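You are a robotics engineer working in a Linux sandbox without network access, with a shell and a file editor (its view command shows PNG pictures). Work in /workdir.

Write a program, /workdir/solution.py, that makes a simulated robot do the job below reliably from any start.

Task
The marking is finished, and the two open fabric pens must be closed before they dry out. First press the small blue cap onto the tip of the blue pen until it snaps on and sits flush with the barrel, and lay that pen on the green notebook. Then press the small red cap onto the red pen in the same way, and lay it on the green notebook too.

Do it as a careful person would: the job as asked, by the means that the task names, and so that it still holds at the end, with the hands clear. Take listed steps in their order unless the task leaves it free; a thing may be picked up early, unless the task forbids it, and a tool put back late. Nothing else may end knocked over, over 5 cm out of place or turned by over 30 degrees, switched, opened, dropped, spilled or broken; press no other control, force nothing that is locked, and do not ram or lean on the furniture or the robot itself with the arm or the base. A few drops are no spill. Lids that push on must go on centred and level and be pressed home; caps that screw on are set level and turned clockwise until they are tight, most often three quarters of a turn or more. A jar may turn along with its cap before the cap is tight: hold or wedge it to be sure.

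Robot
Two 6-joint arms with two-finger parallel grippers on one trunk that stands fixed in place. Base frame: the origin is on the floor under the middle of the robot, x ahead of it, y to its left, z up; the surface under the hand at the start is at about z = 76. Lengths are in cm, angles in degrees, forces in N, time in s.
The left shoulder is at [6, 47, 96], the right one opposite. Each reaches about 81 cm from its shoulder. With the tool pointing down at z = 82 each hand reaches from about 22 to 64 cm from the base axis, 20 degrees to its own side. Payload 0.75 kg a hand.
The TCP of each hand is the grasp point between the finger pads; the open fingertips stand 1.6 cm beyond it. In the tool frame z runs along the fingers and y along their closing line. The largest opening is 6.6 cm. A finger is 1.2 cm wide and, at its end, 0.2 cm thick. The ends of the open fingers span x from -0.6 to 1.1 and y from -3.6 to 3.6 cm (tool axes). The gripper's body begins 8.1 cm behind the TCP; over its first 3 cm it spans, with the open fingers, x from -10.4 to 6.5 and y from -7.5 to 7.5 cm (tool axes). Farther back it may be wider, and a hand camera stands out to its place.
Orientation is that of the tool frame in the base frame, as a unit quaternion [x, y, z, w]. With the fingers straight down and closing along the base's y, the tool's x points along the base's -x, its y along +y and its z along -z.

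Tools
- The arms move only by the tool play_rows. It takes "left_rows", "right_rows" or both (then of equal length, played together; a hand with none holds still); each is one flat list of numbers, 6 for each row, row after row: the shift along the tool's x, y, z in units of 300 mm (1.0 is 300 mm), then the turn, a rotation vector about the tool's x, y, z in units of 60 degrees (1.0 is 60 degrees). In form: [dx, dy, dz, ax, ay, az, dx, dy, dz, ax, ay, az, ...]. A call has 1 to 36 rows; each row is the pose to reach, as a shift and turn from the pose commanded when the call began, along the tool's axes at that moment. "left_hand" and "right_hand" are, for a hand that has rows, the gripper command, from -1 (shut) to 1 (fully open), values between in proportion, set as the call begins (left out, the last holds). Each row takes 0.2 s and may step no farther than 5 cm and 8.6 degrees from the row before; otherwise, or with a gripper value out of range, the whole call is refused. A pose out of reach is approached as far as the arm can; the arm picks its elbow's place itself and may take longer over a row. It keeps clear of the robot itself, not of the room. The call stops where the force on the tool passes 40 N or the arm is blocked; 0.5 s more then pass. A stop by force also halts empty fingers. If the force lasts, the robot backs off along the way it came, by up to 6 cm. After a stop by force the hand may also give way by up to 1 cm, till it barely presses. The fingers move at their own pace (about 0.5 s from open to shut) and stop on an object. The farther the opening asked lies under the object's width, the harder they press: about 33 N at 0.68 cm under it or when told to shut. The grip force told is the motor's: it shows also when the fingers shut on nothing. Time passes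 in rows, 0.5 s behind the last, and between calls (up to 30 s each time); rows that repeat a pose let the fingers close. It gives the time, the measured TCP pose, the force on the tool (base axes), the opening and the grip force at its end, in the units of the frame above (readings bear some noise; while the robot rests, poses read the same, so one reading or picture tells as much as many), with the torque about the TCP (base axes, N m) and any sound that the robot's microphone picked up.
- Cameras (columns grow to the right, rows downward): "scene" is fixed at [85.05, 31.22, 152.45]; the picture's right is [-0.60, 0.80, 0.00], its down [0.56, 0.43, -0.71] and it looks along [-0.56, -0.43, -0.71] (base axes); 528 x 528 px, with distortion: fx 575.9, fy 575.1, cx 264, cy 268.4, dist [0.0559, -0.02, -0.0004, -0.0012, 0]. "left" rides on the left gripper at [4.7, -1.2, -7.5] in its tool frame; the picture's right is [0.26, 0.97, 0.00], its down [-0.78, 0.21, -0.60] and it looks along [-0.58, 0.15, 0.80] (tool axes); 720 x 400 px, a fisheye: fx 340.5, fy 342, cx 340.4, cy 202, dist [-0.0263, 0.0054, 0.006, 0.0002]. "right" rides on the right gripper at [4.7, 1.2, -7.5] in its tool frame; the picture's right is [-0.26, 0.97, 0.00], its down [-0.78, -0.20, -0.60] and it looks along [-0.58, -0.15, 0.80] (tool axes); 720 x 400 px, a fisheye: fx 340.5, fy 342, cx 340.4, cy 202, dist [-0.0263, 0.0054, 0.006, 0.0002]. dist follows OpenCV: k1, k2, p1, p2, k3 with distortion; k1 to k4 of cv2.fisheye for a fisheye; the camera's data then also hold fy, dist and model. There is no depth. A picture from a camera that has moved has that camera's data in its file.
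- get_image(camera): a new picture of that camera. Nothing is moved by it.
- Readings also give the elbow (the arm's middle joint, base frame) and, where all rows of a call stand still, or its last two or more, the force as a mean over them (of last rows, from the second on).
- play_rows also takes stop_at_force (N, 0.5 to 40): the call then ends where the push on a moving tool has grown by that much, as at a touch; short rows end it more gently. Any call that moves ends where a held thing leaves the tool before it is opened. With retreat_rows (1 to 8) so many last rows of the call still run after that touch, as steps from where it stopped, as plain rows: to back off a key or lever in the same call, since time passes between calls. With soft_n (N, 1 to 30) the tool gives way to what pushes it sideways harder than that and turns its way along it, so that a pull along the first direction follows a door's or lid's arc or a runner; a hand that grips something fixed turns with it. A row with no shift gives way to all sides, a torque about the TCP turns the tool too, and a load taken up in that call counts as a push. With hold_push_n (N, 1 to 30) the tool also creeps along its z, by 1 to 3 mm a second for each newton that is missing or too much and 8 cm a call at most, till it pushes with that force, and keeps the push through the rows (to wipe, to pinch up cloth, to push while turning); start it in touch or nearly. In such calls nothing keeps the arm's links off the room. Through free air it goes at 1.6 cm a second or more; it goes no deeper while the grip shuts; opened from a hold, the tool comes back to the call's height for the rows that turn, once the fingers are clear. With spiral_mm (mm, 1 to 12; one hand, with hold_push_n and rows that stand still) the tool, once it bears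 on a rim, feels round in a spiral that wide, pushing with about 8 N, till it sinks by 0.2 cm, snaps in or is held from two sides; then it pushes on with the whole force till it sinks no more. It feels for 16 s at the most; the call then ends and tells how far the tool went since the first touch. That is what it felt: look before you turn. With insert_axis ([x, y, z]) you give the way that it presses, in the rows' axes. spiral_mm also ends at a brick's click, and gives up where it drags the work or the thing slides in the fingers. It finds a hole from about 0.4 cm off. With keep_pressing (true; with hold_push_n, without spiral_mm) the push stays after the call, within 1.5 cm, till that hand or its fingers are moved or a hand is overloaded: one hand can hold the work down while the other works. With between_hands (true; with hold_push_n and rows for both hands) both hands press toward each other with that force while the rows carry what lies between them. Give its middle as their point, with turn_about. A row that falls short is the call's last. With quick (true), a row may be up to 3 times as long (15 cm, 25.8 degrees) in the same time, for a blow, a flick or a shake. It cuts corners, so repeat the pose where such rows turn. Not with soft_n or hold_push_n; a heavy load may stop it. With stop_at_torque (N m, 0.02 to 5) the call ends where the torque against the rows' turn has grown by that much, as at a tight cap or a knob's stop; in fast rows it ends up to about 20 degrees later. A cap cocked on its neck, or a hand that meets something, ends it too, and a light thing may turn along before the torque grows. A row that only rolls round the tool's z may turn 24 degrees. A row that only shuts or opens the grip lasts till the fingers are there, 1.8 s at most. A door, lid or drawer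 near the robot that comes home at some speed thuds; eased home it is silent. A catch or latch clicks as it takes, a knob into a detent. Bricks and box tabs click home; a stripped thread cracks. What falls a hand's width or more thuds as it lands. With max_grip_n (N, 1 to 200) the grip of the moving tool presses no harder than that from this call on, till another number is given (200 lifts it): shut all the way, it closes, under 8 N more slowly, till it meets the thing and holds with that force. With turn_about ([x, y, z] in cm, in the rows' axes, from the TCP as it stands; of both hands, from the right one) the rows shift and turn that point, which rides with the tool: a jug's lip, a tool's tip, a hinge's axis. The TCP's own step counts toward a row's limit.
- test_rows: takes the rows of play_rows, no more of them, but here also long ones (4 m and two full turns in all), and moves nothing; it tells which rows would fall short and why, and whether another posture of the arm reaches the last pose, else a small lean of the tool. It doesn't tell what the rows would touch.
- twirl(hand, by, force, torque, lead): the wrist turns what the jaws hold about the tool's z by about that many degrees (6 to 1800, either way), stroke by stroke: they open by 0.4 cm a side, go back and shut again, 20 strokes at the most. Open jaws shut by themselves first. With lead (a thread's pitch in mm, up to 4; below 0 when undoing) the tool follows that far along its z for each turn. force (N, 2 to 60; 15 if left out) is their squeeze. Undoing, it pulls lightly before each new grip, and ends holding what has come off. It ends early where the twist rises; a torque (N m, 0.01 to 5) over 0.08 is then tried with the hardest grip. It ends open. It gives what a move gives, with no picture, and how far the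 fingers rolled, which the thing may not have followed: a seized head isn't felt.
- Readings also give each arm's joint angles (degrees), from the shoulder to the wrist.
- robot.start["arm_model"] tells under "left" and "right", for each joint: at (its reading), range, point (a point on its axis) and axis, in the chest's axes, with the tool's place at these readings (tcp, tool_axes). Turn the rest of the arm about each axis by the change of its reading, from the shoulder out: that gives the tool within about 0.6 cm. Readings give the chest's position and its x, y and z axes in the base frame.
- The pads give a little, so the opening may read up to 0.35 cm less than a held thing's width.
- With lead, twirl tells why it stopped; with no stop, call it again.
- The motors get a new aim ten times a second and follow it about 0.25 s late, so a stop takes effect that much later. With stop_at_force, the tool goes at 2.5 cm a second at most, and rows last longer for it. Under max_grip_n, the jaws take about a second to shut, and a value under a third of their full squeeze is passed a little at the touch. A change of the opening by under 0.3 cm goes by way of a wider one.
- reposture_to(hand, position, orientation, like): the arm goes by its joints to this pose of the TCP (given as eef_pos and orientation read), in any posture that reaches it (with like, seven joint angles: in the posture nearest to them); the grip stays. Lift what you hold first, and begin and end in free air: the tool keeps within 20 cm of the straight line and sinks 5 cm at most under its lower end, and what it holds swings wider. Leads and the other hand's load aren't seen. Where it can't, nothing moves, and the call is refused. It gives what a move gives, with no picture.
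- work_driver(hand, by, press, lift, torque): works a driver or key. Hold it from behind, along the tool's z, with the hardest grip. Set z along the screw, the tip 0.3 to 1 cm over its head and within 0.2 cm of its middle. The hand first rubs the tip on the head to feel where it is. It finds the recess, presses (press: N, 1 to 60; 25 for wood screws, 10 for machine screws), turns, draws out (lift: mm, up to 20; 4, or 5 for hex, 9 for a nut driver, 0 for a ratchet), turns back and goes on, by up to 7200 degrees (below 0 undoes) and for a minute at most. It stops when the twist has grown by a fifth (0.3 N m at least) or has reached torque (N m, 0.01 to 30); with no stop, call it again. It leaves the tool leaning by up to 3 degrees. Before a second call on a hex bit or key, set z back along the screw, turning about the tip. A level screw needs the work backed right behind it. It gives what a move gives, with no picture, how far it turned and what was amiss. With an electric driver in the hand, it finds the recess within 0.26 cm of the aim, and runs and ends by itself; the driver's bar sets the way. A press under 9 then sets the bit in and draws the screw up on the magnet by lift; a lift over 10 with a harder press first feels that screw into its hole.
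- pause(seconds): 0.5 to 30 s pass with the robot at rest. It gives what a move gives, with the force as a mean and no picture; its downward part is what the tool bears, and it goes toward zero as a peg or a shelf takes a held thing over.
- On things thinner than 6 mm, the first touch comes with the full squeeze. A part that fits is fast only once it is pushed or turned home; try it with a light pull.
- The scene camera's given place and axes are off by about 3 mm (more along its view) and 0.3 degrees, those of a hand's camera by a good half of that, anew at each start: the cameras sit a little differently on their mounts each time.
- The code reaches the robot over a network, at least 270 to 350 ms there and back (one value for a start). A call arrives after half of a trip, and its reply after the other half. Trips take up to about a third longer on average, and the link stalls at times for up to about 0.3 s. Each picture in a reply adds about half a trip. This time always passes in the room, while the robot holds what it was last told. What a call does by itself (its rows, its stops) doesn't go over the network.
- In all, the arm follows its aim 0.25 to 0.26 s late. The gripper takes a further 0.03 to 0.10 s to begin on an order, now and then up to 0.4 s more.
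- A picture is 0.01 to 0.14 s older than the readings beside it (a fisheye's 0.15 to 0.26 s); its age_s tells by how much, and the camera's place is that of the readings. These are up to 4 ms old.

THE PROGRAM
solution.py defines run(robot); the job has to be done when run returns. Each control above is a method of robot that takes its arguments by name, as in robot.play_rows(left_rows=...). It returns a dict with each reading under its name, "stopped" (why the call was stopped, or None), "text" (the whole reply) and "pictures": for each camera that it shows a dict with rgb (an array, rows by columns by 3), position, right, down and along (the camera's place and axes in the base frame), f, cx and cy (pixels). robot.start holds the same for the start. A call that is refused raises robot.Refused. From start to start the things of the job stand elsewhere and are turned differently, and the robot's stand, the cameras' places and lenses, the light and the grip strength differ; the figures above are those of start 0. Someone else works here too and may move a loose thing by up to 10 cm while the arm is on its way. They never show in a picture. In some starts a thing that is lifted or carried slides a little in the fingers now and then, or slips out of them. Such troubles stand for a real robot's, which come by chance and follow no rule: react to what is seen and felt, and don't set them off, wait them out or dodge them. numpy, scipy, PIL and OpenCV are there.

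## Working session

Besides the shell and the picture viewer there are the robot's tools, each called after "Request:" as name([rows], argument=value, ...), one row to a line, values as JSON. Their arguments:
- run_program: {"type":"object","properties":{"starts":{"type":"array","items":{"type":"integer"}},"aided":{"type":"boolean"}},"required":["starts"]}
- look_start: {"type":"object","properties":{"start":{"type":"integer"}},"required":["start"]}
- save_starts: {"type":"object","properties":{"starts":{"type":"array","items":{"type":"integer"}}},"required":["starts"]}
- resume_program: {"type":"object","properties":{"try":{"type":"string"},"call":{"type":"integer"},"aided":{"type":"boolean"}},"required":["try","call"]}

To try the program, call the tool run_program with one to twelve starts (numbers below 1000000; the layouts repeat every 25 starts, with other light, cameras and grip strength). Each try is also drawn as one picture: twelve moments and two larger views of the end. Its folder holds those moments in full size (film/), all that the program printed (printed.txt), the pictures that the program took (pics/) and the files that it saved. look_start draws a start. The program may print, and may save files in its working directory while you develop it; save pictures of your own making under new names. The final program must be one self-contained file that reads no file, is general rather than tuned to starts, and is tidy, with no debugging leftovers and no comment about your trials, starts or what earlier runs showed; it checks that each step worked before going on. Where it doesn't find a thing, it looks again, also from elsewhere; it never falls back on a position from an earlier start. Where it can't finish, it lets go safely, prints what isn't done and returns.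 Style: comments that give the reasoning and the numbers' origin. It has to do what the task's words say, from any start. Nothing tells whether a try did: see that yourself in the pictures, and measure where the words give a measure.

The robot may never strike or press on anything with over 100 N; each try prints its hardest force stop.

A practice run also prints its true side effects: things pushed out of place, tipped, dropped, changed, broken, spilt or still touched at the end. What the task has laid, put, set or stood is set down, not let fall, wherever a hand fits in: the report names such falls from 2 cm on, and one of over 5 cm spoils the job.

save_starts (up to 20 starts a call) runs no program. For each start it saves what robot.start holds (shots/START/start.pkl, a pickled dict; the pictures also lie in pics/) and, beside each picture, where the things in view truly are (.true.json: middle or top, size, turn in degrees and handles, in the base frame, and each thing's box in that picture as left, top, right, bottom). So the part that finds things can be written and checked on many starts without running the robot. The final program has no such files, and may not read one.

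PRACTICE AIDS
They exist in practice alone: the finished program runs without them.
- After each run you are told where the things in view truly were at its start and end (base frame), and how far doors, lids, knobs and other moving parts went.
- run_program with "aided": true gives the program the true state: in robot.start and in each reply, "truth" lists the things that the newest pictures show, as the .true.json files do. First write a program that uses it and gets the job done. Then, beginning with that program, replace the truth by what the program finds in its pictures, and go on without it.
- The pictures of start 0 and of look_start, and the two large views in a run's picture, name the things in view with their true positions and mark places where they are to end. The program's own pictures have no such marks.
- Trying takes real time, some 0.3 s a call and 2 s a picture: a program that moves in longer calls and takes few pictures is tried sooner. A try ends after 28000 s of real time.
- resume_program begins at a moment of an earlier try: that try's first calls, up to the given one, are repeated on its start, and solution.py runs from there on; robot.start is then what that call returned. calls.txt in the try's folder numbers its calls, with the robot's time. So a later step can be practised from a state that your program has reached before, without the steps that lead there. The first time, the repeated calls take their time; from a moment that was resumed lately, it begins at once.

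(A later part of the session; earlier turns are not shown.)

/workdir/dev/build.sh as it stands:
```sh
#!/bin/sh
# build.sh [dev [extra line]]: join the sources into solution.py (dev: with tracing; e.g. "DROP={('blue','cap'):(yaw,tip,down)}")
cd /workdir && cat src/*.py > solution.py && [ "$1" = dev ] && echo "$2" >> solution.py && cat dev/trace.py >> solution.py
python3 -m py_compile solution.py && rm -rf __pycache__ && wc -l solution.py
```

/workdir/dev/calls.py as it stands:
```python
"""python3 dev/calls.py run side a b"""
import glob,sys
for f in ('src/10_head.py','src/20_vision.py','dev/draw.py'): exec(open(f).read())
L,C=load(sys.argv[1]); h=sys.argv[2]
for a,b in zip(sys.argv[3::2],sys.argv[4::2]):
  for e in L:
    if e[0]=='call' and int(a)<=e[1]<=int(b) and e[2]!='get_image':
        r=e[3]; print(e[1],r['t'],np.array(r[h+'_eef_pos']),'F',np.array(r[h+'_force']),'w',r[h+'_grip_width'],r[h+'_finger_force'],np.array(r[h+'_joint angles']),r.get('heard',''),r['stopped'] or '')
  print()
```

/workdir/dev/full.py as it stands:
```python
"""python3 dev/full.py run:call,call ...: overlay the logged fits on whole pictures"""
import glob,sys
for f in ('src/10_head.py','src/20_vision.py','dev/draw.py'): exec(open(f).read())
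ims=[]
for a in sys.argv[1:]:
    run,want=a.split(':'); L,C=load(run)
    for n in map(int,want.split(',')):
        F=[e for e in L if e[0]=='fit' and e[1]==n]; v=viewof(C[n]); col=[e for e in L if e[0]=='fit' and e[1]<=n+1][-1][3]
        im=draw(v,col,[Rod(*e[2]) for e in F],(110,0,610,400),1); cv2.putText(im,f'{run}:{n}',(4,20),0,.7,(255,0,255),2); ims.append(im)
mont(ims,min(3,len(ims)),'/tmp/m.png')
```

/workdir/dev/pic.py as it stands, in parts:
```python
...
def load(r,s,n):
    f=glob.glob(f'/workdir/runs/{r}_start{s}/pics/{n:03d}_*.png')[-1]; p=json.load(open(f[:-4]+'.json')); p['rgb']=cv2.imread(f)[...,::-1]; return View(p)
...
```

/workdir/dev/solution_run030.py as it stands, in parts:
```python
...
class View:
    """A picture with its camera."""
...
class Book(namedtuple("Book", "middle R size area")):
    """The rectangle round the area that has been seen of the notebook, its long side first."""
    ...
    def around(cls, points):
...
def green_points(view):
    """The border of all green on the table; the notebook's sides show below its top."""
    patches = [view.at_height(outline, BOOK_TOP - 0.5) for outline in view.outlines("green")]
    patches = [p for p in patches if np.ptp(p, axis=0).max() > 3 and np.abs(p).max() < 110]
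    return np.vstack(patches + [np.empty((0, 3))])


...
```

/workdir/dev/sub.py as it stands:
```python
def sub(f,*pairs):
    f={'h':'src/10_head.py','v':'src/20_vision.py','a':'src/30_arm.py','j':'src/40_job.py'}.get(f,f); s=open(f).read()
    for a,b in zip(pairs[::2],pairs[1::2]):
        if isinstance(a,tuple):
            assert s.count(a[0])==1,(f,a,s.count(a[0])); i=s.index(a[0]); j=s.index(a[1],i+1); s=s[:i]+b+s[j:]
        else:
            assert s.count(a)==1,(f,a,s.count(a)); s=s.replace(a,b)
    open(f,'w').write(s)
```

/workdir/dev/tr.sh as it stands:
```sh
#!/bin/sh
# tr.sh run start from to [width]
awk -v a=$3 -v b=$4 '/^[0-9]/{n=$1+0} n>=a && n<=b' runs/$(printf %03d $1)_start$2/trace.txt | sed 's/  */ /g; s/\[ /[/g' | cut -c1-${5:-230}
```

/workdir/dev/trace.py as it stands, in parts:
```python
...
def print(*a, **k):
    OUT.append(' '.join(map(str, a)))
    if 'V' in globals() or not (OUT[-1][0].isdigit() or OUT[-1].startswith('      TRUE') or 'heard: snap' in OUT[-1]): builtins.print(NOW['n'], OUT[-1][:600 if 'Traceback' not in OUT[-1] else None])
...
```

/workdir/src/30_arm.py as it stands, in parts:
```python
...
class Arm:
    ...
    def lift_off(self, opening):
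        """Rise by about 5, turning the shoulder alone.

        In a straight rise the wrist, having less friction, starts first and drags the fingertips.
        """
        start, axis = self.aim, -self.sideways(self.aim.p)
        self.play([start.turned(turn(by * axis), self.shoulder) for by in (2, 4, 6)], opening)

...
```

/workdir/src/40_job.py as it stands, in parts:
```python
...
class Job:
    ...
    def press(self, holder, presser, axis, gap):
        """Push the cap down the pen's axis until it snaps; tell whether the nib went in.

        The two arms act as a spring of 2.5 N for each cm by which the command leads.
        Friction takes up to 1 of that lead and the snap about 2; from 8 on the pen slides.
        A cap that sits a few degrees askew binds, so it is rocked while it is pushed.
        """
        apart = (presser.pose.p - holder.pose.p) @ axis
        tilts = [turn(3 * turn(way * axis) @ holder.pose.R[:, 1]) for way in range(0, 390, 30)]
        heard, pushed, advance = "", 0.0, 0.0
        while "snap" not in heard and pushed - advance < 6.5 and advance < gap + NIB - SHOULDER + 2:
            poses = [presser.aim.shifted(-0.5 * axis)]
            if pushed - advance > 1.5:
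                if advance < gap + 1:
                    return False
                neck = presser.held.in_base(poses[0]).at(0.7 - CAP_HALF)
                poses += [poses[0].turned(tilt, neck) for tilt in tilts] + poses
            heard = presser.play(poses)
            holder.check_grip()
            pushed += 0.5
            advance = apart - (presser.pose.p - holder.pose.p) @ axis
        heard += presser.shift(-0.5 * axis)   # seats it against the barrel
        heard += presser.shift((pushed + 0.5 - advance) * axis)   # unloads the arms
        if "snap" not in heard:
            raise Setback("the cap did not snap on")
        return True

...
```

Request:
run_program(starts=[85,87,88,89,90,91,92,93,94,95,99,105])

```text
start 85: the program ran to its end; ended at 304 s after 186 calls; force stops 0; side effects: none; picture: runs/031_start85/film.png
truly, at the start (base frame, cm): blue fabric pen middle [46.3, 8.7, 76.5], turned -3.0 degrees; notebook middle [55.6, -20.6, 76.7], turned 98.0 degrees; red fabric pen middle [38.3, 8.7, 76.5], turned -3.0 degrees; pen cap middle [42.0, -12.0, 77.7], turned -90.0 degrees; pen cap middle [36.0, -12.0, 77.7], turned -90.0 degrees; pocket welt piece middle [72.0, -17.0, 76.1], its own corners [[63.0, -12.0, 76.0], [63.0, -22.0, 76.0], [81.0, -22.0, 76.1], [81.0, -12.0, 76.0]], 100% lying open; pattern weight middle [64.0, 18.5, 77.5], turned -90.0 degrees
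truly, at the end (base frame, cm): blue fabric pen middle [55.3, -22.6, 77.9], turned -71.0 degrees; notebook middle [55.6, -20.6, 76.7], turned 98.0 degrees; red fabric pen middle [55.0, -17.8, 77.9], turned -70.0 degrees; pen cap middle [60.8, -20.7, 78.0], turned -71.0 degrees; pen cap middle [60.4, -15.8, 78.0], turned -72.0 degrees; pattern weight middle [64.0, 18.5, 77.5], turned -90.0 degrees
184 Both pens are capped and lie on the notebook.

start 87: the program ran to its end; ended at 318 s after 197 calls; force stops 0; side effects: none; picture: runs/031_start87/film.png
truly, at the start (base frame, cm): blue fabric pen middle [41.3, 8.7, 76.5], turned -3.0 degrees; notebook middle [50.1, -18.0, 76.6], turned 1.0 degrees; red fabric pen middle [33.3, 8.7, 76.5], turned -3.0 degrees; pen cap middle [37.0, -12.0, 77.7], turned -90.0 degrees; pen cap middle [31.0, -12.0, 77.7], turned -90.0 degrees; pattern weight middle [59.0, 18.5, 77.5], turned -90.0 degrees; pocket welt piece middle [67.0, -17.0, 76.1], its own corners [[58.0, -12.0, 76.0], [58.0, -22.0, 76.0], [76.0, -22.0, 76.1], [76.0, -12.0, 76.0]], 100% lying open; pattern weight middle [66.5, 18.7, 77.5], turned -70.0 degrees
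truly, at the end (base frame, cm): blue fabric pen middle [53.1, -18.1, 77.9], turned 13.0 degrees; notebook middle [50.1, -18.0, 76.6], turned 1.0 degrees; red fabric pen middle [49.2, -18.1, 77.9], turned 14.0 degrees; pen cap middle [47.8, -12.5, 77.9], turned 14.0 degrees; pen cap middle [51.6, -12.5, 77.9], turned 14.0 degrees; pattern weight middle [59.0, 18.5, 77.5], turned -90.0 degrees; pattern weight middle [66.5, 18.7, 77.5], turned -70.0 degrees; pocket welt piece middle [67.0, -17.0, 76.1], its own corners [[58.0, -12.0, 76.0], [58.0, -22.0, 76.0], [76.0, -22.0, 76.1], [76.0, -12.0, 76.0]], 100% lying open
195 Both pens are capped and lie on the notebook.

start 88: the program ran to its end; ended at 324 s after 198 calls; force stops 0; side effects: none; picture: runs/031_start88/film.png
truly, at the start (base frame, cm): blue fabric pen middle [41.3, 3.7, 76.5], turned -3.0 degrees; notebook middle [48.5, -19.1, 76.6], turned 4.0 degrees; red fabric pen middle [33.3, 3.7, 76.5], turned -3.0 degrees; pen cap middle [37.0, -17.0, 77.7], turned -90.0 degrees; pen cap middle [31.0, -17.0, 77.7], turned -90.0 degrees; pattern weight middle [59.0, 13.5, 77.5], turned -90.0 degrees; pattern weight middle [66.5, 13.7, 77.5], turned -70.0 degrees; pocket welt piece middle [67.0, -22.0, 76.1], its own corners [[58.0, -17.0, 76.0], [58.0, -27.0, 76.0], [76.0, -27.0, 76.1], [76.0, -17.0, 76.0]], 100% lying open
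truly, at the end (base frame, cm): blue fabric pen middle [49.9, -19.3, 77.9], turned 20.0 degrees; notebook middle [48.5, -19.1, 76.6], turned 4.0 degrees; red fabric pen middle [46.6, -19.5, 77.9], turned 19.0 degrees; pen cap middle [44.6, -14.1, 77.9], turned 19.0 degrees; pen cap middle [47.8, -13.9, 77.9], turned 20.0 degrees; pattern weight middle [59.0, 13.5, 77.5], turned -90.0 degrees; pocket welt piece middle [67.0, -22.0, 76.1], its own corners [[58.0, -17.0, 76.0], [58.0, -27.0, 76.0], [76.0, -27.0, 76.1], [76.0, -17.0, 76.0]], 100% lying open
196 Both pens are capped and lie on the notebook.

start 89: the program ran to its end; ended at 328 s after 202 calls; force stops 0; side effects: none; picture: runs/031_start89/film.png
truly, at the start (base frame, cm): blue fabric pen middle [41.3, 13.7, 76.5], turned -3.0 degrees; notebook middle [50.1, -14.4, 76.7], turned 94.0 degrees; red fabric pen middle [33.3, 13.7, 76.5], turned -3.0 degrees; pen cap middle [31.0, -7.0, 77.7], turned -90.0 degrees; pen cap middle [37.0, -7.0, 77.7], turned -90.0 degrees; pattern weight middle [59.0, 23.5, 77.5], turned -90.0 degrees; pattern weight middle [66.5, 23.7, 77.5], turned -70.0 degrees
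truly, at the end (base frame, cm): blue fabric pen middle [50.8, -17.1, 77.9], turned -72.0 degrees; notebook middle [50.1, -14.4, 76.7], turned 94.0 degrees; red fabric pen middle [50.2, -12.9, 77.9], turned -72.0 degrees; pen cap middle [56.3, -15.3, 78.0], turned -72.0 degrees; pattern weight middle [59.0, 23.5, 77.5], turned -90.0 degrees; pen cap middle [55.7, -11.1, 78.0], turned -73.0 degrees; pattern weight middle [66.5, 23.7, 77.5], turned -70.0 degrees
200 Both pens are capped and lie on the notebook.

start 90: the program ran to its end; ended at 336 s after 217 calls; force stops 0; side effects: none; picture: runs/031_start90/film.png
truly, at the start (base frame, cm): blue fabric pen middle [46.3, 8.7, 76.5], turned -3.0 degrees; notebook middle [55.3, -20.8, 76.7], turned -83.0 degrees; red fabric pen middle [38.3, 8.7, 76.5], turned -3.0 degrees; pen cap middle [36.0, -12.0, 77.7], turned -90.0 degrees; pen cap middle [42.0, -12.0, 77.7], turned -90.0 degrees; pattern weight middle [64.0, 18.5, 77.5], turned -90.0 degrees
truly, at the end (base frame, cm): blue fabric pen middle [54.8, -23.7, 77.9], turned -64.0 degrees; notebook middle [55.3, -20.8, 76.7], turned -83.0 degrees; red fabric pen middle [54.3, -19.9, 77.9], turned -65.0 degrees; pen cap middle [60.0, -21.2, 78.0], turned -65.0 degrees; pen cap middle [59.4, -17.3, 78.0], turned -65.0 degrees; pattern weight middle [64.0, 18.5, 77.5], turned -90.0 degrees
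44 Trying again: the nib has not gone into the cap.
115 Trying again: the red pen is not before the left hand.
118 Trying again: the red pen is not where it was seen.
215 Both pens are capped and lie on the notebook.

start 91: the program ran to its end; ended at 368 s after 204 calls; force stops 0; side effects: none; picture: runs/031_start91/film.png
truly, at the start (base frame, cm): blue fabric pen middle [41.3, 13.7, 76.5], turned -3.0 degrees; notebook middle [51.4, -15.4, 76.7], turned -77.0 degrees; red fabric pen middle [33.3, 13.7, 76.5], turned -3.0 degrees; pen cap middle [37.0, -7.0, 77.7], turned -90.0 degrees; pen cap middle [31.0, -7.0, 77.7], turned -90.0 degrees; pattern weight middle [59.0, 23.5, 77.5], turned -90.0 degrees; pattern weight middle [66.5, 23.7, 77.5], turned -70.0 degrees; pocket welt piece middle [67.0, -12.0, 76.1], its own corners [[58.0, -7.0, 76.0], [58.0, -17.0, 76.0], [76.0, -17.0, 76.1], [76.0, -7.0, 76.0]], 100% lying open; pattern weight middle [74.0, 23.3, 77.5], turned -50.0 degrees
truly, at the end (base frame, cm): blue fabric pen middle [51.1, -18.7, 77.9], turned -61.0 degrees; notebook middle [51.4, -15.4, 76.7], turned -77.0 degrees; red fabric pen middle [50.8, -14.2, 77.9], turned -61.0 degrees; pen cap middle [56.2, -15.8, 78.0], turned -61.0 degrees; pattern weight middle [59.0, 23.5, 77.5], turned -90.0 degrees; pen cap middle [55.9, -11.4, 78.0], turned -62.0 degrees; pattern weight middle [66.5, 23.7, 77.5], turned -70.0 degrees
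202 Both pens are capped and lie on the notebook.

start 92: the program ran to its end; ended at 315 s after 189 calls; force stops 0; side effects: none; picture: runs/031_start92/film.png
truly, at the start (base frame, cm): blue fabric pen middle [41.3, 13.7, 76.5], turned -3.0 degrees; notebook middle [49.0, -18.2, 76.7], turned -90.0 degrees; red fabric pen middle [33.3, 13.7, 76.5], turned -3.0 degrees; pen cap middle [31.0, -7.0, 77.7], turned -90.0 degrees; pen cap middle [37.0, -7.0, 77.7], turned -90.0 degrees; pattern weight middle [59.0, 23.5, 77.5], turned -90.0 degrees; pocket welt piece middle [67.0, -12.0, 76.1], its own corners [[58.0, -7.0, 76.0], [58.0, -17.0, 76.0], [76.0, -17.0, 76.1], [76.0, -7.0, 76.0]], 100% lying open; pattern weight middle [66.5, 23.7, 77.5], turned -70.0 degrees
truly, at the end (base frame, cm): blue fabric pen middle [49.1, -21.1, 77.9], turned -76.0 degrees; notebook middle [49.0, -18.2, 76.7], turned -90.0 degrees; red fabric pen middle [49.3, -16.7, 77.9], turned -77.0 degrees; pen cap middle [54.7, -19.8, 78.0], turned -77.0 degrees; pen cap middle [54.9, -15.3, 78.0], turned -79.0 degrees; pattern weight middle [66.5, 23.7, 77.5], turned -70.0 degrees
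187 Both pens are capped and lie on the notebook.

start 93: the program ran to its end; ended at 319 s after 193 calls; force stops 0; side effects: none; picture: runs/031_start93/film.png
truly, at the start (base frame, cm): blue fabric pen middle [46.3, 8.7, 76.5], turned -3.0 degrees; notebook middle [60.6, -19.4, 76.7], turned -78.0 degrees; red fabric pen middle [38.3, 8.7, 76.5], turned -3.0 degrees; pen cap middle [36.0, -12.0, 77.7], turned -90.0 degrees; pen cap middle [42.0, -12.0, 77.7], turned -90.0 degrees; pattern weight middle [64.0, 18.5, 77.5], turned -90.0 degrees; pattern weight middle [71.5, 18.7, 77.5], turned -70.0 degrees
truly, at the end (base frame, cm): blue fabric pen middle [61.1, -21.7, 77.9], turned -65.0 degrees; notebook middle [60.6, -19.4, 76.7], turned -78.0 degrees; red fabric pen middle [60.3, -17.9, 77.9], turned -65.0 degrees; pattern weight middle [64.0, 18.5, 77.5], turned -90.0 degrees; pen cap middle [66.2, -19.0, 78.0], turned -64.0 degrees; pen cap middle [65.4, -15.2, 78.0], turned -63.0 degrees
191 Both pens are capped and lie on the notebook.

start 94: the program ran to its end; ended at 309 s after 192 calls; force stops 0; side effects: none; picture: runs/031_start94/film.png
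truly, at the start (base frame, cm): blue fabric pen middle [41.3, 13.7, 76.5], turned -3.0 degrees; notebook middle [51.3, -13.9, 76.7], turned 82.0 degrees; red fabric pen middle [33.3, 13.7, 76.5], turned -3.0 degrees; pen cap middle [31.0, -7.0, 77.7], turned -90.0 degrees; pen cap middle [37.0, -7.0, 77.7], turned -90.0 degrees; pattern weight middle [59.0, 23.5, 77.5], turned -90.0 degrees
truly, at the end (base frame, cm): blue fabric pen middle [51.1, -14.7, 77.9], turned -113.0 degrees; notebook middle [51.3, -13.9, 76.7], turned 82.0 degrees; red fabric pen middle [51.5, -10.4, 77.9], turned -114.0 degrees; pen cap middle [56.4, -16.8, 78.0], turned -113.0 degrees; pattern weight middle [59.0, 23.5, 77.5], turned -90.0 degrees; pen cap middle [56.8, -12.7, 78.0], turned -114.0 degrees; pattern weight middle [66.5, 23.7, 77.5], turned -70.0 degrees
190 Both pens are capped and lie on the notebook.

start 95: the program ran to its end; ended at 470 s after 281 calls; force stops 0; side effects: none; picture: runs/031_start95/film.png
truly, at the start (base frame, cm): blue fabric pen middle [41.3, 13.7, 76.5], turned -3.0 degrees; notebook middle [40.5, -20.4, 76.6], turned -178.0 degrees; red fabric pen middle [33.3, 13.7, 76.5], turned -3.0 degrees; pen cap middle [31.0, -7.0, 77.7], turned -90.0 degrees; pen cap middle [37.0, -7.0, 77.7], turned -90.0 degrees; pattern weight middle [59.0, 23.5, 77.5], turned -90.0 degrees; pocket welt piece middle [67.0, -12.0, 76.1], its own corners [[58.0, -7.0, 76.0], [58.0, -17.0, 76.0], [76.0, -17.0, 76.1], [76.0, -7.0, 76.0]], 100% lying open; pattern weight middle [66.5, 23.7, 77.5], turned -70.0 degrees
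truly, at the end (base frame, cm): blue fabric pen middle [42.3, -21.1, 77.9], turned 17.0 degrees; notebook middle [40.5, -20.4, 76.6], turned -178.0 degrees; red fabric pen middle [38.6, -21.0, 77.9], turned 15.0 degrees; pen cap middle [37.0, -15.5, 78.0], turned 14.0 degrees; pen cap middle [40.6, -15.6, 77.9], turned 17.0 degrees; pattern weight middle [59.0, 23.5, 77.5], turned -90.0 degrees; pattern weight middle [66.5, 23.7, 77.5], turned -70.0 degrees
52 Trying again: the nib has not gone into the cap.
73 Trying again: the nib has not gone into the cap.
279 Both pens are capped and lie on the notebook.

start 99: the program ran to its end; ended at 348 s after 202 calls; force stops 0; side effects: none; picture: runs/031_start99/film.png
truly, at the start (base frame, cm): blue fabric pen middle [46.3, 8.7, 76.5], turned -3.0 degrees; notebook middle [56.2, -22.1, 76.7], turned 86.0 degrees; red fabric pen middle [38.3, 8.7, 76.5], turned -3.0 degrees; pen cap middle [36.0, -12.0, 77.7], turned -90.0 degrees; pen cap middle [42.0, -12.0, 77.7], turned -90.0 degrees; pattern weight middle [64.0, 18.5, 77.5], turned -90.0 degrees
truly, at the end (base frame, cm): blue fabric pen middle [55.3, -21.4, 77.9], turned -113.0 degrees; notebook middle [55.6, -23.3, 76.7], turned 88.0 degrees; red fabric pen middle [54.8, -25.7, 77.9], turned -117.0 degrees; pen cap middle [60.0, -28.2, 78.0], turned -119.0 degrees; pen cap middle [60.6, -23.7, 78.0], turned -113.0 degrees; pattern weight middle [64.0, 18.5, 77.5], turned -90.0 degrees
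200 Both pens are capped and lie on the notebook.

start 105: the program ran to its end; ended at 453 s after 254 calls; force stops 0; side effects: none; picture: runs/031_start105/film.png
truly, at the start (base frame, cm): blue fabric pen middle [74.2, -40.7, 76.5], turned -48.0 degrees; notebook middle [63.6, -68.2, 76.7], turned -128.0 degrees; red fabric pen middle [68.6, -35.0, 76.5], turned -48.0 degrees; pen cap middle [52.3, -48.1, 77.7], turned -135.0 degrees; pen cap middle [56.6, -52.3, 77.7], turned -135.0 degrees
truly, at the end (base frame, cm): blue fabric pen middle [63.8, -66.7, 77.9], turned -139.0 degrees; notebook middle [63.6, -68.2, 76.7], turned -128.0 degrees; red fabric pen middle [61.2, -69.5, 77.9], turned -140.0 degrees
252 Both pens are capped and lie on the notebook.
```

```bash
cd /workdir && grep -n "noteboo\|set_down" runs/027_start24/trace.txt | sed "s/.*\(('noteboo[^)]*)\).*/\1/" | cut -c1-120; python3 - <<'EOF'
import pickle,glob
exec(''.join(open(f).read() for f in sorted(glob.glob('/workdir/src/*.py'))))
np.set_printoptions(precision=2,suppress=True)
L=pickle.load(open('/workdir/runs/031_start99/log.pkl','rb'))
for e in L:
    if e[0]=='call' and 'scene' in e[3].get('pictures',{}):
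        b=Book.around(green_points(View(e[3]['pictures']['scene']))); print(e[1],b.middle,b.size)
EOF
grep "77.75" runs/031_start99/trace.txt | cut -c1-120; echo; dev/tr.sh 31 90 28 66 260; echo; dev/tr.sh 31 95 20 100 260
```

```text
('noteboo', [56.2, -22.1, 76.7], 86.0, 0)
72:98 162s set_down  right P[ 54.07 -19.08  78.59]z[ 0.33 -0.11 -0.94]x[-0.89  0.31 -0.34] 77.75 -> None 
('noteboo', [55.7, -23.0, 76.7], 87.0, 0)
140:198 330s set_down  right P[ 53.7  -23.04  78.59]z[ 0.32 -0.11 -0.94]x[-0.89  0.31 -0.34] 77.75 -> None 
146:Both pens are capped and lie on the notebook.
0 [ 55.68 -21.89  76.85] [21.53 15.5 ]
1 [ 55.68 -21.89  76.85] [21.53 15.5 ]
91 [ 55.7  -21.9   76.85] [21.53 15.5 ]
94 [ 55.73 -21.9   76.85] [21.54 15.5 ]
186 [ 55.54 -22.22  76.85] [21.66 15.56]
189 [ 55.41 -22.47  76.85] [21.4 15.7]
98 175s lower right 77.75 -> None  tips 77.90 at [ 54.18 -18.92  79.68] lead [-0.15 -0.26 -0.42]
100 178s set_down  right 77.75 -> None 
112 203s settle left P[38.36 11.46 79.27]z[ 0.  0. -1.]x[-0.01 -1.    0.  ] -> None  tips 77.75 at [38.43 11.34 79.36] l
193 335s lower right 77.75 -> None  tips 77.66 at [ 53.47 -23.92  79.44] lead [-0.1  -0.1  -0.57]
195 338s set_down  right 77.75 -> None 

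29 48s held_match view29 pen[2.22 0. 0.99][-1. 0. -0.] -> [pen[2.28 0.15 1.12][-1. 0. -0.02] a1.00 f0.73 c103.0, False] gain 0.8
30 51s settle right P[33.98 -18.08 102.39]z[0.22 0.24 -0.94]x[-0.66 -0.68 -0.33] -> None tips 100.76 at [33.87 -18.08 102.54] lead [0.07 -0.1 -0.68]
32 51s paired_match 1.40 -> [-0.61 0.4 0.43 -0.04 0.04 0. ] a0.98 f0.40 a0.98 f0.99 OFF [0.2 -0.46 0.01] gap 2.47 ang [0.4 -2.1 -0. ]
33 56s settle right P[33.67 -17.52 101.26]z[0.24 0.21 -0.95]x[-0.65 -0.69 -0.32] -> None tips 99.47 at [33.64 -17.58 101.27] lead [0.1 -0.04 -0.69]
35 56s paired_match 0.40 -> [-0.69 0.37 0.51 -0.08 0.03 0. ] a0.99 f0.52 a0.98 f0.89 OFF [0.11 0.08 0.01] gap 1.11 ang [1.55 -0.16 0.08]
42 64s press left right [-0.06 0.01 1. ] 1.11 -> False 
Trying again: the nib has not gone into the cap.
45 68s held_match view45 pen[2.22 0. 0.99][-1. 0. -0.] -> [pen[2.32 0.16 1.14][-1. 0.01 -0.02] a1.00 f0.62 c111.2, False] gain 1.3
48 75s held_match view48 cap[0.46 0. 1.27][-0.33 0. -0.95] -> [cap[0.42 -0. 1.28][-0.32 0. -0.95] a1.00 f0.79 c29.9, False] gain 0.1
50 80s held_match view50 pen[2.22 0. 0.99][-1. 0. -0.] -> [pen[2.27 0.16 1.13][-1. 0.01 -0.02] a1.00 f0.70 c104.5, False] gain 1.0
51 83s settle right P[33.93 -18.2 102.38]z[0.23 0.25 -0.94]x[-0.66 -0.68 -0.34] -> None tips 100.72 at [34.02 -18.22 102.5 ] lead [0.01 -0.02 -0.81]
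53 83s paired_match 1.40 -> [-0.66 0.53 0.18 -0.07 0.04 0. ] a0.98 f0.51 a0.97 f0.99 OFF [0.45 -0.52 0.03] gap 2.61 ang [1.18 -2.86 -0. ]
54 88s settle right P[33.57 -17.56 101.07]z[0.26 0.21 -0.94]x[-0.64 -0.69 -0.33] -> None tips 99.14 at [33.52 -17.53 100.95] lead [0.07 -0.05 -0.69]
56 88s paired_match 0.40 -> [-0.74 0.41 0.52 -0.09 0.04 0. ] a0.98 f0.53 a0.98 f0.88 OFF [0.1 0.2 0. ] gap 0.77 ang [0.81 -0.37 0.06]
57 93s settle right P[33.35 -17.7 101.37]z[0.28 0.21 -0.93]x[-0.64 -0.69 -0.35] -> None tips 99.65 at [33.32 -17.66 101.48] lead [0.1 -0.09 -0.8 ]
59 93s paired_match 0.40 -> [-0.62 0.42 0.56 -0.08 0.03 0. ] a0.99 f0.45 a0.98 f0.91 OFF [-0.11 0.02 -0.01] gap 1.30 ang [0.26 0.53 0.01]
 !! 70 ['heard: snap']

22 41s resting_rods view22 blue cap [36.47 -7.31 76.51] 14 -> [cap[37.52 -6.76 77.96][-0. 0.01 1. ]] 
25 49s resting_rods view25 blue cap [37.52 -6.76 77.96] 14 -> [cap[36.77 -6.69 77.77][-0.02 0. 1. ]] 
26 52s settle right P[36.77 -6.67 81.83]z[0.21 0.27 -0.94]x[-0.57 -0.75 -0.34] -> None tips 80.03 at [36.91 -6.34 81.82] lead [-0.14 -0.33 -0.69]
27 52s sight right cap[36.77 -6.69 77.77][-0.02 0. 1. ] 0.60 0.30 -> [cap[36.71 -6.71 77.69][-0.04 -0.01 1. ], True, [31.53 -11.19 87.23]] a1.00 f0.99
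29 57s settle right P[36.7 -6.7 79.26]z[0.21 0.27 -0.94]x[-0.57 -0.75 -0.34] -> None tips 77.37 at [36.53 -6.68 79.15] lead [0.04 -0.13 -0.68]
30 59s grip right cap[36.71 -6.71 77.69][-0.04 -0.01 1. ] -> None held cap[0.55 0. 1.37][-0.32 0. -0.95] w1.15
33 63s held_match view33 cap[0.55 0. 1.37][-0.32 0. -0.95] -> [cap[0.59 0.05 1.51][-0.31 -0. -0.95] a1.00 f0.58 c69.4, False] gain 1.9
35 68s held_match view35 pen[2.08 0. 0.84][-1. 0. -0.02] -> [pen[2.09 -0.05 0.99][-1. 0. -0.04] a1.00 f0.54 c90.8, False] gain 0.3
36 71s settle right P[34.06 -18.04 102.64]z[0.23 0.24 -0.94]x[-0.66 -0.68 -0.33] -> None tips 100.97 at [34.04 -18.22 102.75] lead [0.06 0.05 -0.79]
38 71s paired_match 1.40 -> [-0.86 -0.14 -0.39 -0.12 -0. -0. ] a0.97 f0.45 a0.98 f0.97 OFF [0.95 0.15 0.11] gap 3.15 ang [5.82 -0.18 0.37]
41 81s settle right P[32.98 -18.32 100.68]z[0.34 0.25 -0.91]x[-0.62 -0.67 -0.41] -> None tips 98.77 at [32.92 -18.24 100.61] lead [0.16 -0.08 -0.5 ]
43 81s paired_match 0.40 -> [-0.93 0.03 -0.05 -0.16 -0.02 -0. ] a0.99 f0.55 a0.99 f0.78 OFF [0.05 0.12 0.01] gap 0.81 ang [1.01 -0.01 0.15]
50 91s press left right [-0.15 -0.04 0.99] 0.81 -> False 
Trying again: the nib has not gone into the cap.
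53 94s held_match view53 pen[2.08 0. 0.84][-1. 0. -0.02] -> [pen[2.09 -0.02 0.99][-1. 0. -0.04] a1.00 f0.54 c105.7, False] gain 0.6
56 101s held_match view56 cap[0.55 0. 1.37][-0.32 0. -0.95] -> [cap[0.58 0.08 1.5 ][-0.31 -0. -0.95] a1.00 f0.58 c72.0, False] gain 1.8
58 106s held_match view58 pen[2.08 0. 0.84][-1. 0. -0.02] -> [pen[2.1 -0.11 1.01][-1. 0. -0.04] a1.00 f0.49 c93.5, False] gain 0.9
59 110s settle right P[34.02 -18.03 102.66]z[0.23 0.25 -0.94]x[-0.66 -0.68 -0.33] -> None tips 101.03 at [34.11 -18.2 102.81] lead [0.07 0.09 -0.65]
61 110s paired_match 1.40 -> [-0.86 -0.14 -0.45 -0.13 -0.01 -0. ] a0.95 f0.51 a0.98 f0.98 OFF [1.24 0.16 0.17] gap 3.26 ang [6.31 -0.83 0.46]
62 115s settle right P[32.78 -18.27 100.58]z[0.34 0.24 -0.91]x[-0.62 -0.67 -0.41] -> None tips 98.66 at [32.75 -18.23 100.5 ] lead [0.1 0.05 -0.58]
64 115s paired_match 0.40 -> [-0.98 0.01 0. -0.17 -0.02 -0. ] a0.97 f0.54 a0.99 f0.80 OFF [0.07 -0.01 0.01] gap 0.73 ang [1.64 -0.05 0.25]
71 125s press left right [-0.16 -0.03 0.99] 0.73 -> False 
Trying again: the nib has not gone into the cap.
76 137s settle right P[36.82 -6.63 81.68]z[0.2 0.26 -0.95]x[-0.57 -0.75 -0.32] -> None tips 79.94 at [36.96 -6.38 81.72] lead [-0.05 -0.2 -0.62]
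86 151s lower right 75.00 -> None tips 77.35 at [37.11 -6.29 79.13] lead [-0.05 -0.2 -0.62]
88 154s set_down right -> None 
92 165s settle left P[41.37 16.25 79.9 ]z[-0. -0.02 -1. ]x[-0. -1. 0.02] -> None tips 78.12 at [41.2 16.36 79.72] lead [0.05 -0.05 -0.47]
```

```bash
cd /workdir && cat > dev/press2.py <<'EOF'
import pickle,glob,re,sys,numpy as np
np.set_printoptions(precision=2,suppress=True,linewidth=250)
for d in sorted(sum((glob.glob('/workdir/runs/'+p) for p in sys.argv[1:]),[])):
    L=pickle.load(open(d+'/log.pkl','rb')); C={e[1]:e[3] for e in L if e[0]=='call'}; last=None
    for l in open(d+'/trace.txt'):
        if 'paired_match' in l: last=int(l.split()[0]); off=l.split('OFF')[1].split('gap')[0]
        m=re.match(r'(\d+) \d+s press +(\w+) (\w+) \[(.*?)\] ([-\d.]+) (.*)',l)
        if m:
            ax=np.array(m[4].split(),float); gap=float(m[5])
            h=[(np.array(C[i][m[3]+'_eef_pos'])-C[i][m[2]+'_eef_pos'])@ax for i in [last-2]+list(range(last+1,int(m[1])+1))]
            adv=h[0]-np.array(h[1:]); lag=0.5*np.arange(1,len(adv)+1)-adv; k=adv<gap+1
            print(d[-11:],m[6][:8],f'gap {gap:.2f} maxlag early {lag[k].max():.2f}','depth',(adv-gap)[:12].round(1))
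EOF
python3 dev/press2.py '028*' '029*' '031*' | sort -k8 -n -r | head -24; python3 dev/calls.py 031_95 right 41 51; python3 dev/calls.py 031_95 left 41 51;  dev/tr.sh 31 95 100 175 260 | grep "paired\|press\|grip\|set_down"; sed -i "s/Rod(\*e\[2\])/Rod(*e[2])/" dev/full.py; python3 dev/full.py 031_95:42,43,63,64 031_90:34,35
```

```text
031_start95 -> False gap 0.73 maxlag early 1.98 depth [-0.3  0.1  0.6  0.7  0.8  0.8  0.8]
031_start95 -> False gap 0.81 maxlag early 1.91 depth [-0.4  0.   0.4  0.7  0.7  0.8  0.8]
031_start90 -> False gap 1.11 maxlag early 1.51 depth [-0.6 -0.2  0.3  0.7  0.9  0.9  0.9]
028_start51 -> True  gap 1.41 maxlag early 1.33 depth [-0.9 -0.4  0.1  0.5  0.7  0.7  0.8  1.7  2.   2.   2.2  2.2]
031_start85 -> True  gap 0.83 maxlag early 1.24 depth [-0.3  0.2  0.6  0.9  0.9  0.9  1.8  2.2  2.2  2.2  2.4  2.4]
031_start95 -> True  gap 0.44 maxlag early 1.17 depth [0.1 0.5 0.8 0.9 0.9 1.6 2.1 2.1 2.2 2.3 2.3 2.3]
031_start93 -> True  gap 1.16 maxlag early 1.14 depth [-0.7 -0.2  0.2  0.7  0.7  0.7  1.5  1.9  2.   2.   2.3  2.3]
029_start71 -> True  gap 0.91 maxlag early 1.13 depth [-0.4  0.   0.5  0.9  0.9  1.   1.8  2.2  2.2  2.2  2.4  2.4]
028_start58 -> True  gap 1.22 maxlag early 0.96 depth [-0.7 -0.4  0.2  0.7  0.8  0.8  1.3  1.9  2.   2.1  2.3  2.3]
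029_start65 -> True  gap 1.11 maxlag early 0.90 depth [-0.7 -0.2  0.3  0.8  0.9  1.   1.5  2.   2.3  2.3  2.4  2.4]
029_start62 -> True  gap 1.54 maxlag early 0.75 depth [-1.1 -0.5 -0.1  0.4  0.7  0.7  1.5  1.9  2.   2.   2.1  2.1]
028_start51 -> True  gap 1.48 maxlag early 0.69 depth [-1.1 -0.6 -0.1  0.4  0.7  0.8  1.4  1.8  1.9  2.   2.1  2.1]
031_start85 -> True  gap 1.44 maxlag early 0.61 depth [-0.9 -0.5  0.   0.4  0.9  1.   1.5  2.   2.2  2.2  2.3  2.5]
029_start64 -> True  gap 1.52 maxlag early 0.47 depth [-1.  -0.5 -0.   0.4  0.5  1.2  1.7  1.8  1.8  1.8  2.   2. ]
029_start65 -> True  gap 1.05 maxlag early 0.46 depth [-0.6 -0.1  0.3  0.7  1.   1.7  2.2  2.3  2.3  2.3  2.5  2.5]
028_start55 -> True  gap 1.19 maxlag early 0.45 depth [-0.9 -0.4  0.1  0.5  0.9  1.4  1.9  2.   2.1  2.1  2.3  2.3]
028_start60 -> True  gap 1.16 maxlag early 0.44 depth [-0.7 -0.2  0.4  0.7  0.9  1.3  1.9  2.1  2.1  2.2  2.4  2.4]
031_start95 -> True  gap 0.76 maxlag early 0.41 depth [-0.2  0.3  0.6  0.8  1.4  1.9  1.9  2.   2.   2.2  2.2  2.2]
028_start54 -> True  gap 1.22 maxlag early 0.40 depth [-0.8 -0.3  0.2  0.6  0.9  1.7  2.1  2.1  2.1  2.1  2.4  2.4]
028_start50 -> True  gap 1.19 maxlag early 0.38 depth [-0.7 -0.3  0.3  0.7  0.9  1.4  2.   2.2  2.2  2.2  2.4  2.4]
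031_start87 -> True  gap 1.31 maxlag early 0.37 depth [-0.8 -0.4  0.2  0.6  0.8  1.4  1.9  2.1  2.1  2.1  2.3  2.3]
028_start59 -> True  gap 1.37 maxlag early 0.37 depth [-0.9 -0.3  0.1  0.6  0.8  1.4  1.9  2.   2.1  2.1  2.2  2.3]
028_start56 -> True  gap 1.27 maxlag early 0.36 depth [-0.7 -0.3  0.2  0.7  0.9  1.5  2.   2.1  2.2  2.1  2.3  2.3]
031_start94 -> True  gap 1.44 maxlag early 0.33 depth [-1.  -0.5  0.   0.5  0.7  1.3  1.8  2.   2.   2.1  2.1  2.1]
41 80.8 [ 32.92 -18.24 100.61] F [0.3 0.3 6.4] w 1.15 28.3 [ 49.5  -7.4   0.  112.5  -6.7  50.4   6.2]  
44 84.3 [ 33.01 -18.24 100.18] F [-0.8  1.1  6.9] w 1.15 27.6 [ 49.4  -7.1   0.  113.   -6.7  49.5   6.3]  
45 85.4 [ 33.08 -18.2   99.75] F [1.  0.5 6.9] w 1.15 28.3 [ 49.4  -6.6   0.  113.4  -6.9  48.7   6.4]  
46 86.4 [ 33.18 -18.23  99.33] F [-2.1  0.   6.5] w 1.15 28.4 [ 49.2  -6.3   0.  113.9  -6.9  47.9   6.4]  
47 87.5 [ 33.3  -18.2   98.89] F [ 0.4 -0.9  8.1] w 1.15 28.1 [ 49.1  -5.9   0.  114.3  -7.   47.    6.4]  
48 88.5 [ 33.4  -18.16  98.56] F [-1.5 -0.5 11.1] w 1.15 28.1 [ 49.   -5.6   0.  114.8  -7.1  46.    6.5]  
49 89.6 [ 33.53 -18.1   98.22] F [-1.3 -1.3 12. ] w 1.15 27.8 [ 48.9  -5.3   0.  115.2  -7.1  45.2   6.5]  
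50 90.6 [ 33.57 -18.08  97.88] F [-2.6 -0.6 12.8] w 1.15 27.9 [ 48.9  -5.1   0.  115.7  -7.2  44.2   6.5]  
51 92.3 [ 33.48 -18.28 102.8 ] F [-0.3  2.3 -8.9] w 1.15 27.9 [ 48.8  -6.6   0.  106.8  -6.   57.1   4.7]  

41 80.8 [ 33.91 -17.2   91.94] F [-3.   6.2  4.2] w 0.91 28.1 [ 66.5  49.2   0.   79.4   0.1 -37.3  -0.5]  
44 84.3 [ 33.9  -17.22  91.91] F [-2.6  6.3  4.2] w 0.91 28.1 [ 66.5  49.2   0.   79.4   0.1 -37.3  -0.5]  
45 85.4 [ 33.97 -17.19  91.9 ] F [-1.8  5.8  3.4] w 0.91 27.8 [ 66.5  49.3   0.   79.3   0.1 -37.3  -0.4]  
46 86.4 [ 34.1  -17.17  91.87] F [-0.9  5.5  3.4] w 0.91 28.0 [ 66.4  49.3   0.   79.3   0.1 -37.3  -0.3]  
47 87.5 [ 34.25 -17.06  91.79] F [-0.1  6.2  1.6] w 0.91 28.3 [ 66.2  49.3   0.   79.4   0.1 -37.3  -0.3]  
48 88.5 [ 34.35 -17.    91.45] F [-1.8  7.6  1.6] w 0.91 27.7 [ 66.1  49.6   0.   79.4   0.2 -37.2  -0.3]  
49 89.6 [ 34.49 -16.91  91.13] F [0.  7.  0.4] w 0.91 28.3 [ 66.   49.8   0.   79.4   0.2 -37.1  -0.2]  
50 90.6 [ 34.52 -16.86  90.82] F [ 0.   4.6 -1. ] w 0.91 27.8 [ 66.   50.    0.   79.4   0.2 -37.   -0.2]  
51 92.3 [ 33.97 -17.1   90.83] F [-1.3  4.3  0.7] w 0.91 28.1 [ 66.4  50.    0.   79.4   0.1 -37.   -0.2]  

103 180s set_down left -> None 
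120 206s grip left pen[41.38 13.71 77.02][0. 1. 0.] -> None held pen[2. 0. 0.65][-1. 0. -0.02] w0.91
129 220s grip right cap[37.19 -6.25 77.62][-0.03 -0. 1. ] -> None held cap[0.55 0. 1.36][-0.33 0. -0.94] w1.15
138 236s paired_match 1.40 -> [-0.76 -0.1 -0.34 -0.14 0.03 0. ] a0.97 f0.43 a0.99 f0.96 OFF [1.03 -0.14 0.15] gap 3.08 ang [6.68 -4.78 0.55]
141 241s paired_match 0.40 -> [-0.82 -0.15 -0.09 -0.17 -0. 0. ] a0.99 f0.52 a0.98 f0.85 OFF [0.03 -0.04 0.01] gap 0.76 ang [1.35 0.23 0.22]
153 258s press left right [-0.18 0.03 0.98] 0.76 -> True 
171 287s grip right capped pen[35.21 0.03 95.61][0.25 0.28 0.93] -> None held capped pen[-1.81 0. 1.39][-0.94 0. 0.34] w0.91
```

View /tmp/m.png

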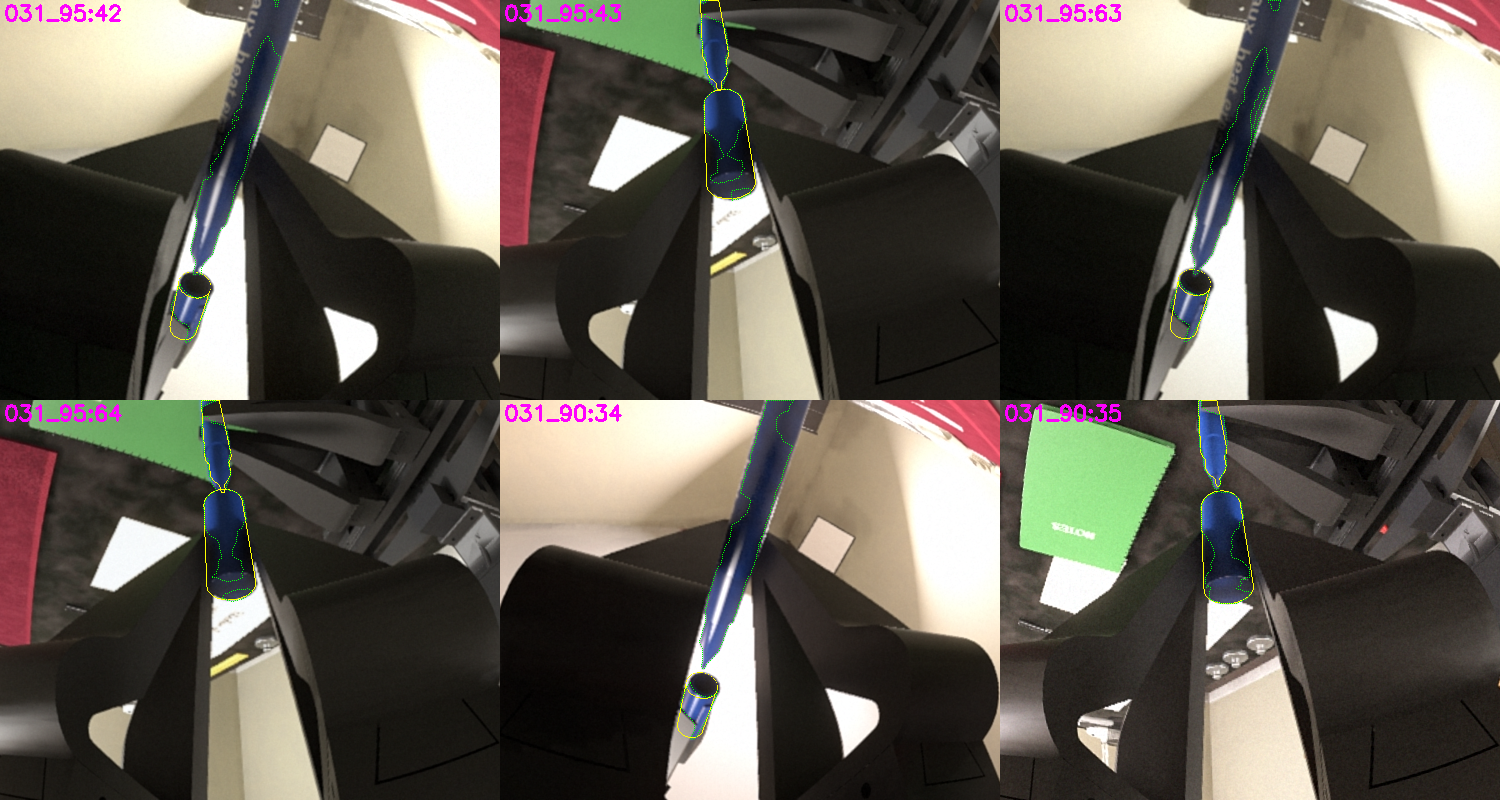

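```bash
cd /workdir && python3 dev/press2.py '016*' '018*' '019*' '020*' '021*' '022*' '023*' '024*' '025*' '027*' | sort -k8 -n -r | head -30; echo;  python3 dev/press2.py '016*' '018*' '019*' '02*' '031*'| grep RAISED
```

```text
020_start36 -> False gap 1.05 maxlag early 1.94 depth [-0.7 -0.2 -0.1 -0.  -0.   0. ]
020_start37 -> False gap 1.32 maxlag early 1.88 depth [-0.7 -0.2  0.2  0.3  0.3  0.3  0.3]
020_start38 -> False gap 1.28 maxlag early 1.62 depth [-0.8 -0.3  0.   0.1  0.1  0.1]
020_start35 -> False gap 1.48 maxlag early 1.55 depth [-1.  -0.5 -0.   0.4  0.4  0.5  0.5]
020_start38 -> False gap 1.17 maxlag early 1.53 depth [-0.7 -0.1  0.2  0.3  0.3  0.3]
016_start23 -> True  gap 1.14 maxlag early 0.93 depth [-0.6 -0.1  0.4  0.9  1.   0.9  1.7  2.1  2.2  2.2  2.3  2.3]
018_start28 -> True  gap 1.01 maxlag early 0.52 depth [-0.5 -0.   0.4  0.8  1.   1.5  1.9  2.2  2.3  2.3  2.4  2.4]
/018_start5 -> True  gap 0.82 maxlag early 0.46 depth [-0.4 -0.1  0.3  0.7  1.2  1.7  2.1  2.1  2.1  2.3  2.3  2.3]
019_start26 -> True  gap 1.12 maxlag early 0.43 depth [-0.7 -0.2  0.3  0.7  1.   1.6  2.1  2.2  2.2  2.2  2.4  2.4]
018_start30 -> True  gap 1.25 maxlag early 0.41 depth [-0.8 -0.4  0.   0.5  0.8  1.1  1.6  1.8  1.8  1.8  1.9  2. ]
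016_start21 -> True  gap 1.10 maxlag early 0.40 depth [-0.7 -0.3  0.1  0.5  1.   1.5  2.   2.   2.   2.1  2.2  2.2]
019_start27 -> True  gap 0.95 maxlag early 0.38 depth [-0.5 -0.1  0.4  0.7  1.2  1.7  1.9  2.   2.   2.2  2.2  2.2]
019_start33 -> True  gap 1.36 maxlag early 0.37 depth [-0.9 -0.4  0.1  0.5  0.8  1.2  1.7  2.   2.   2.   2.2  2.2]
018_start29 -> True  gap 1.22 maxlag early 0.37 depth [-0.8 -0.4  0.1  0.6  0.9  1.5  1.9  2.1  2.2  2.2  2.4  2.3]
016_start21 -> True  gap 1.14 maxlag early 0.37 depth [-0.8 -0.4  0.1  0.6  1.   1.6  2.   2.3  2.3  2.3  2.5  2.5]
019_start26 -> True  gap 1.20 maxlag early 0.36 depth [-0.9 -0.3  0.3  0.7  0.9  1.5  2.   2.   2.1  2.1  2.3  2.3]
019_start10 -> True  gap 1.21 maxlag early 0.36 depth [-0.8 -0.3  0.2  0.7  0.9  1.6  2.   2.1  2.1  2.1  2.4  2.3]
016_start18 -> True  gap 0.94 maxlag early 0.33 depth [-0.6  0.   0.5  0.7  1.2  1.7  2.   2.   2.   2.2  2.2  2.2]
019_start33 -> True  gap 1.31 maxlag early 0.31 depth [-0.8 -0.3  0.1  0.5  0.9  1.4  2.   2.1  2.2  2.2  2.4  2.4]
016_start14 -> True  gap 1.59 maxlag early 0.31 depth [-1.2 -0.7 -0.2  0.1  0.6  1.2  1.5  1.8  1.8  1.9  1.9  1.9]
018_start27 -> True  gap 1.62 maxlag early 0.30 depth [-1.3 -0.7 -0.3  0.2  0.6  1.   1.5  2.   2.1  2.2  2.2  2.3]
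019_start31 -> True  gap 0.75 maxlag early 0.29 depth [-0.2  0.3  0.7  1.   1.   1.8  2.2  2.2  2.3  2.5  2.5  2.5]
018_start29 -> True  gap 1.39 maxlag early 0.29 depth [-1.  -0.5 -0.   0.4  0.8  1.3  1.8  2.   2.   2.   2.2  2.2]
/019_start5 -> True  gap 1.17 maxlag early 0.27 depth [-0.8 -0.3  0.1  0.6  1.   1.5  1.9  2.   2.   2.   2.1  2.1]
020_start37 -> True  gap 1.36 maxlag early 0.25 depth [-0.9 -0.3  0.1  0.6  0.9  1.3  1.4  2.3  2.6  2.6  2.6  2.7]
019_start31 -> True  gap 1.44 maxlag early 0.25 depth [-0.9 -0.4  0.   0.5  0.8  1.3  1.8  2.1  2.1  2.1  2.2  2.4]
018_start30 -> True  gap 0.66 maxlag early 0.25 depth [-0.3  0.1  0.7  1.   1.3  1.6  2.1  2.2  2.2  2.3  2.3  2.3]
016_start18 -> True  gap 0.76 maxlag early 0.25 depth [-0.4  0.1  0.6  1.   1.5  2.   2.3  2.3  2.3  2.3  2.5  2.5]
019_start27 -> True  gap 0.85 maxlag early 0.24 depth [-0.4  0.1  0.6  0.9  1.5  1.9  2.2  2.2  2.2  2.3  2.4  2.4]
018_start22 -> True  gap 0.85 maxlag early 0.22 depth [-0.5  0.1  0.6  0.9  1.5  2.   2.2  2.2  2.2  2.3  2.4  2.4]
Traceback (most recent call last):
  File "/workdir/dev/press2.py", line 4, in <module>
    L=pickle.load(open(d+'/log.pkl','rb')); C={e[1]:e[3] for e in L if e[0]=='call'}; last=None
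                  ~~~~^^^^^^^^^^^^^^^^^^^
FileNotFoundError: [Errno 2] No such file or directory: '/workdir/runs/021_start35/log.pkl'
Traceback (most recent call last):
  File "/workdir/dev/press2.py", line 4, in <module>
    L=pickle.load(open(d+'/log.pkl','rb')); C={e[1]:e[3] for e in L if e[0]=='call'}; last=None
                  ~~~~^^^^^^^^^^^^^^^^^^^
FileNotFoundError: [Errno 2] No such file or directory: '/workdir/runs/021_start35/log.pkl'
```

```bash
cd /workdir && python3 - <<'EOF'
exec(open('dev/sub.py').read())
sub('j','''                if advance < gap + 1:
                    return False
''','''                # A nib that has missed the mouth reads as up to 0.5 deep. At 0.7 to 1 the rim
                # has only caught on the cone, from where a little rocking should free it.
                if advance - gap < (0.6 if pushed - advance < 3 else 1.2):
                    return False
''')
sub('a',"In a straight rise the wrist, having less friction, starts first and drags the fingertips.","In a straight rise the wrist, having less friction, starts first and swings the fingertips.")
EOF
awk 'length>100 {print FILENAME":"FNR": "$0}' src/*.py; dev/build.sh dev
```

```text
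1469 solution.py
```

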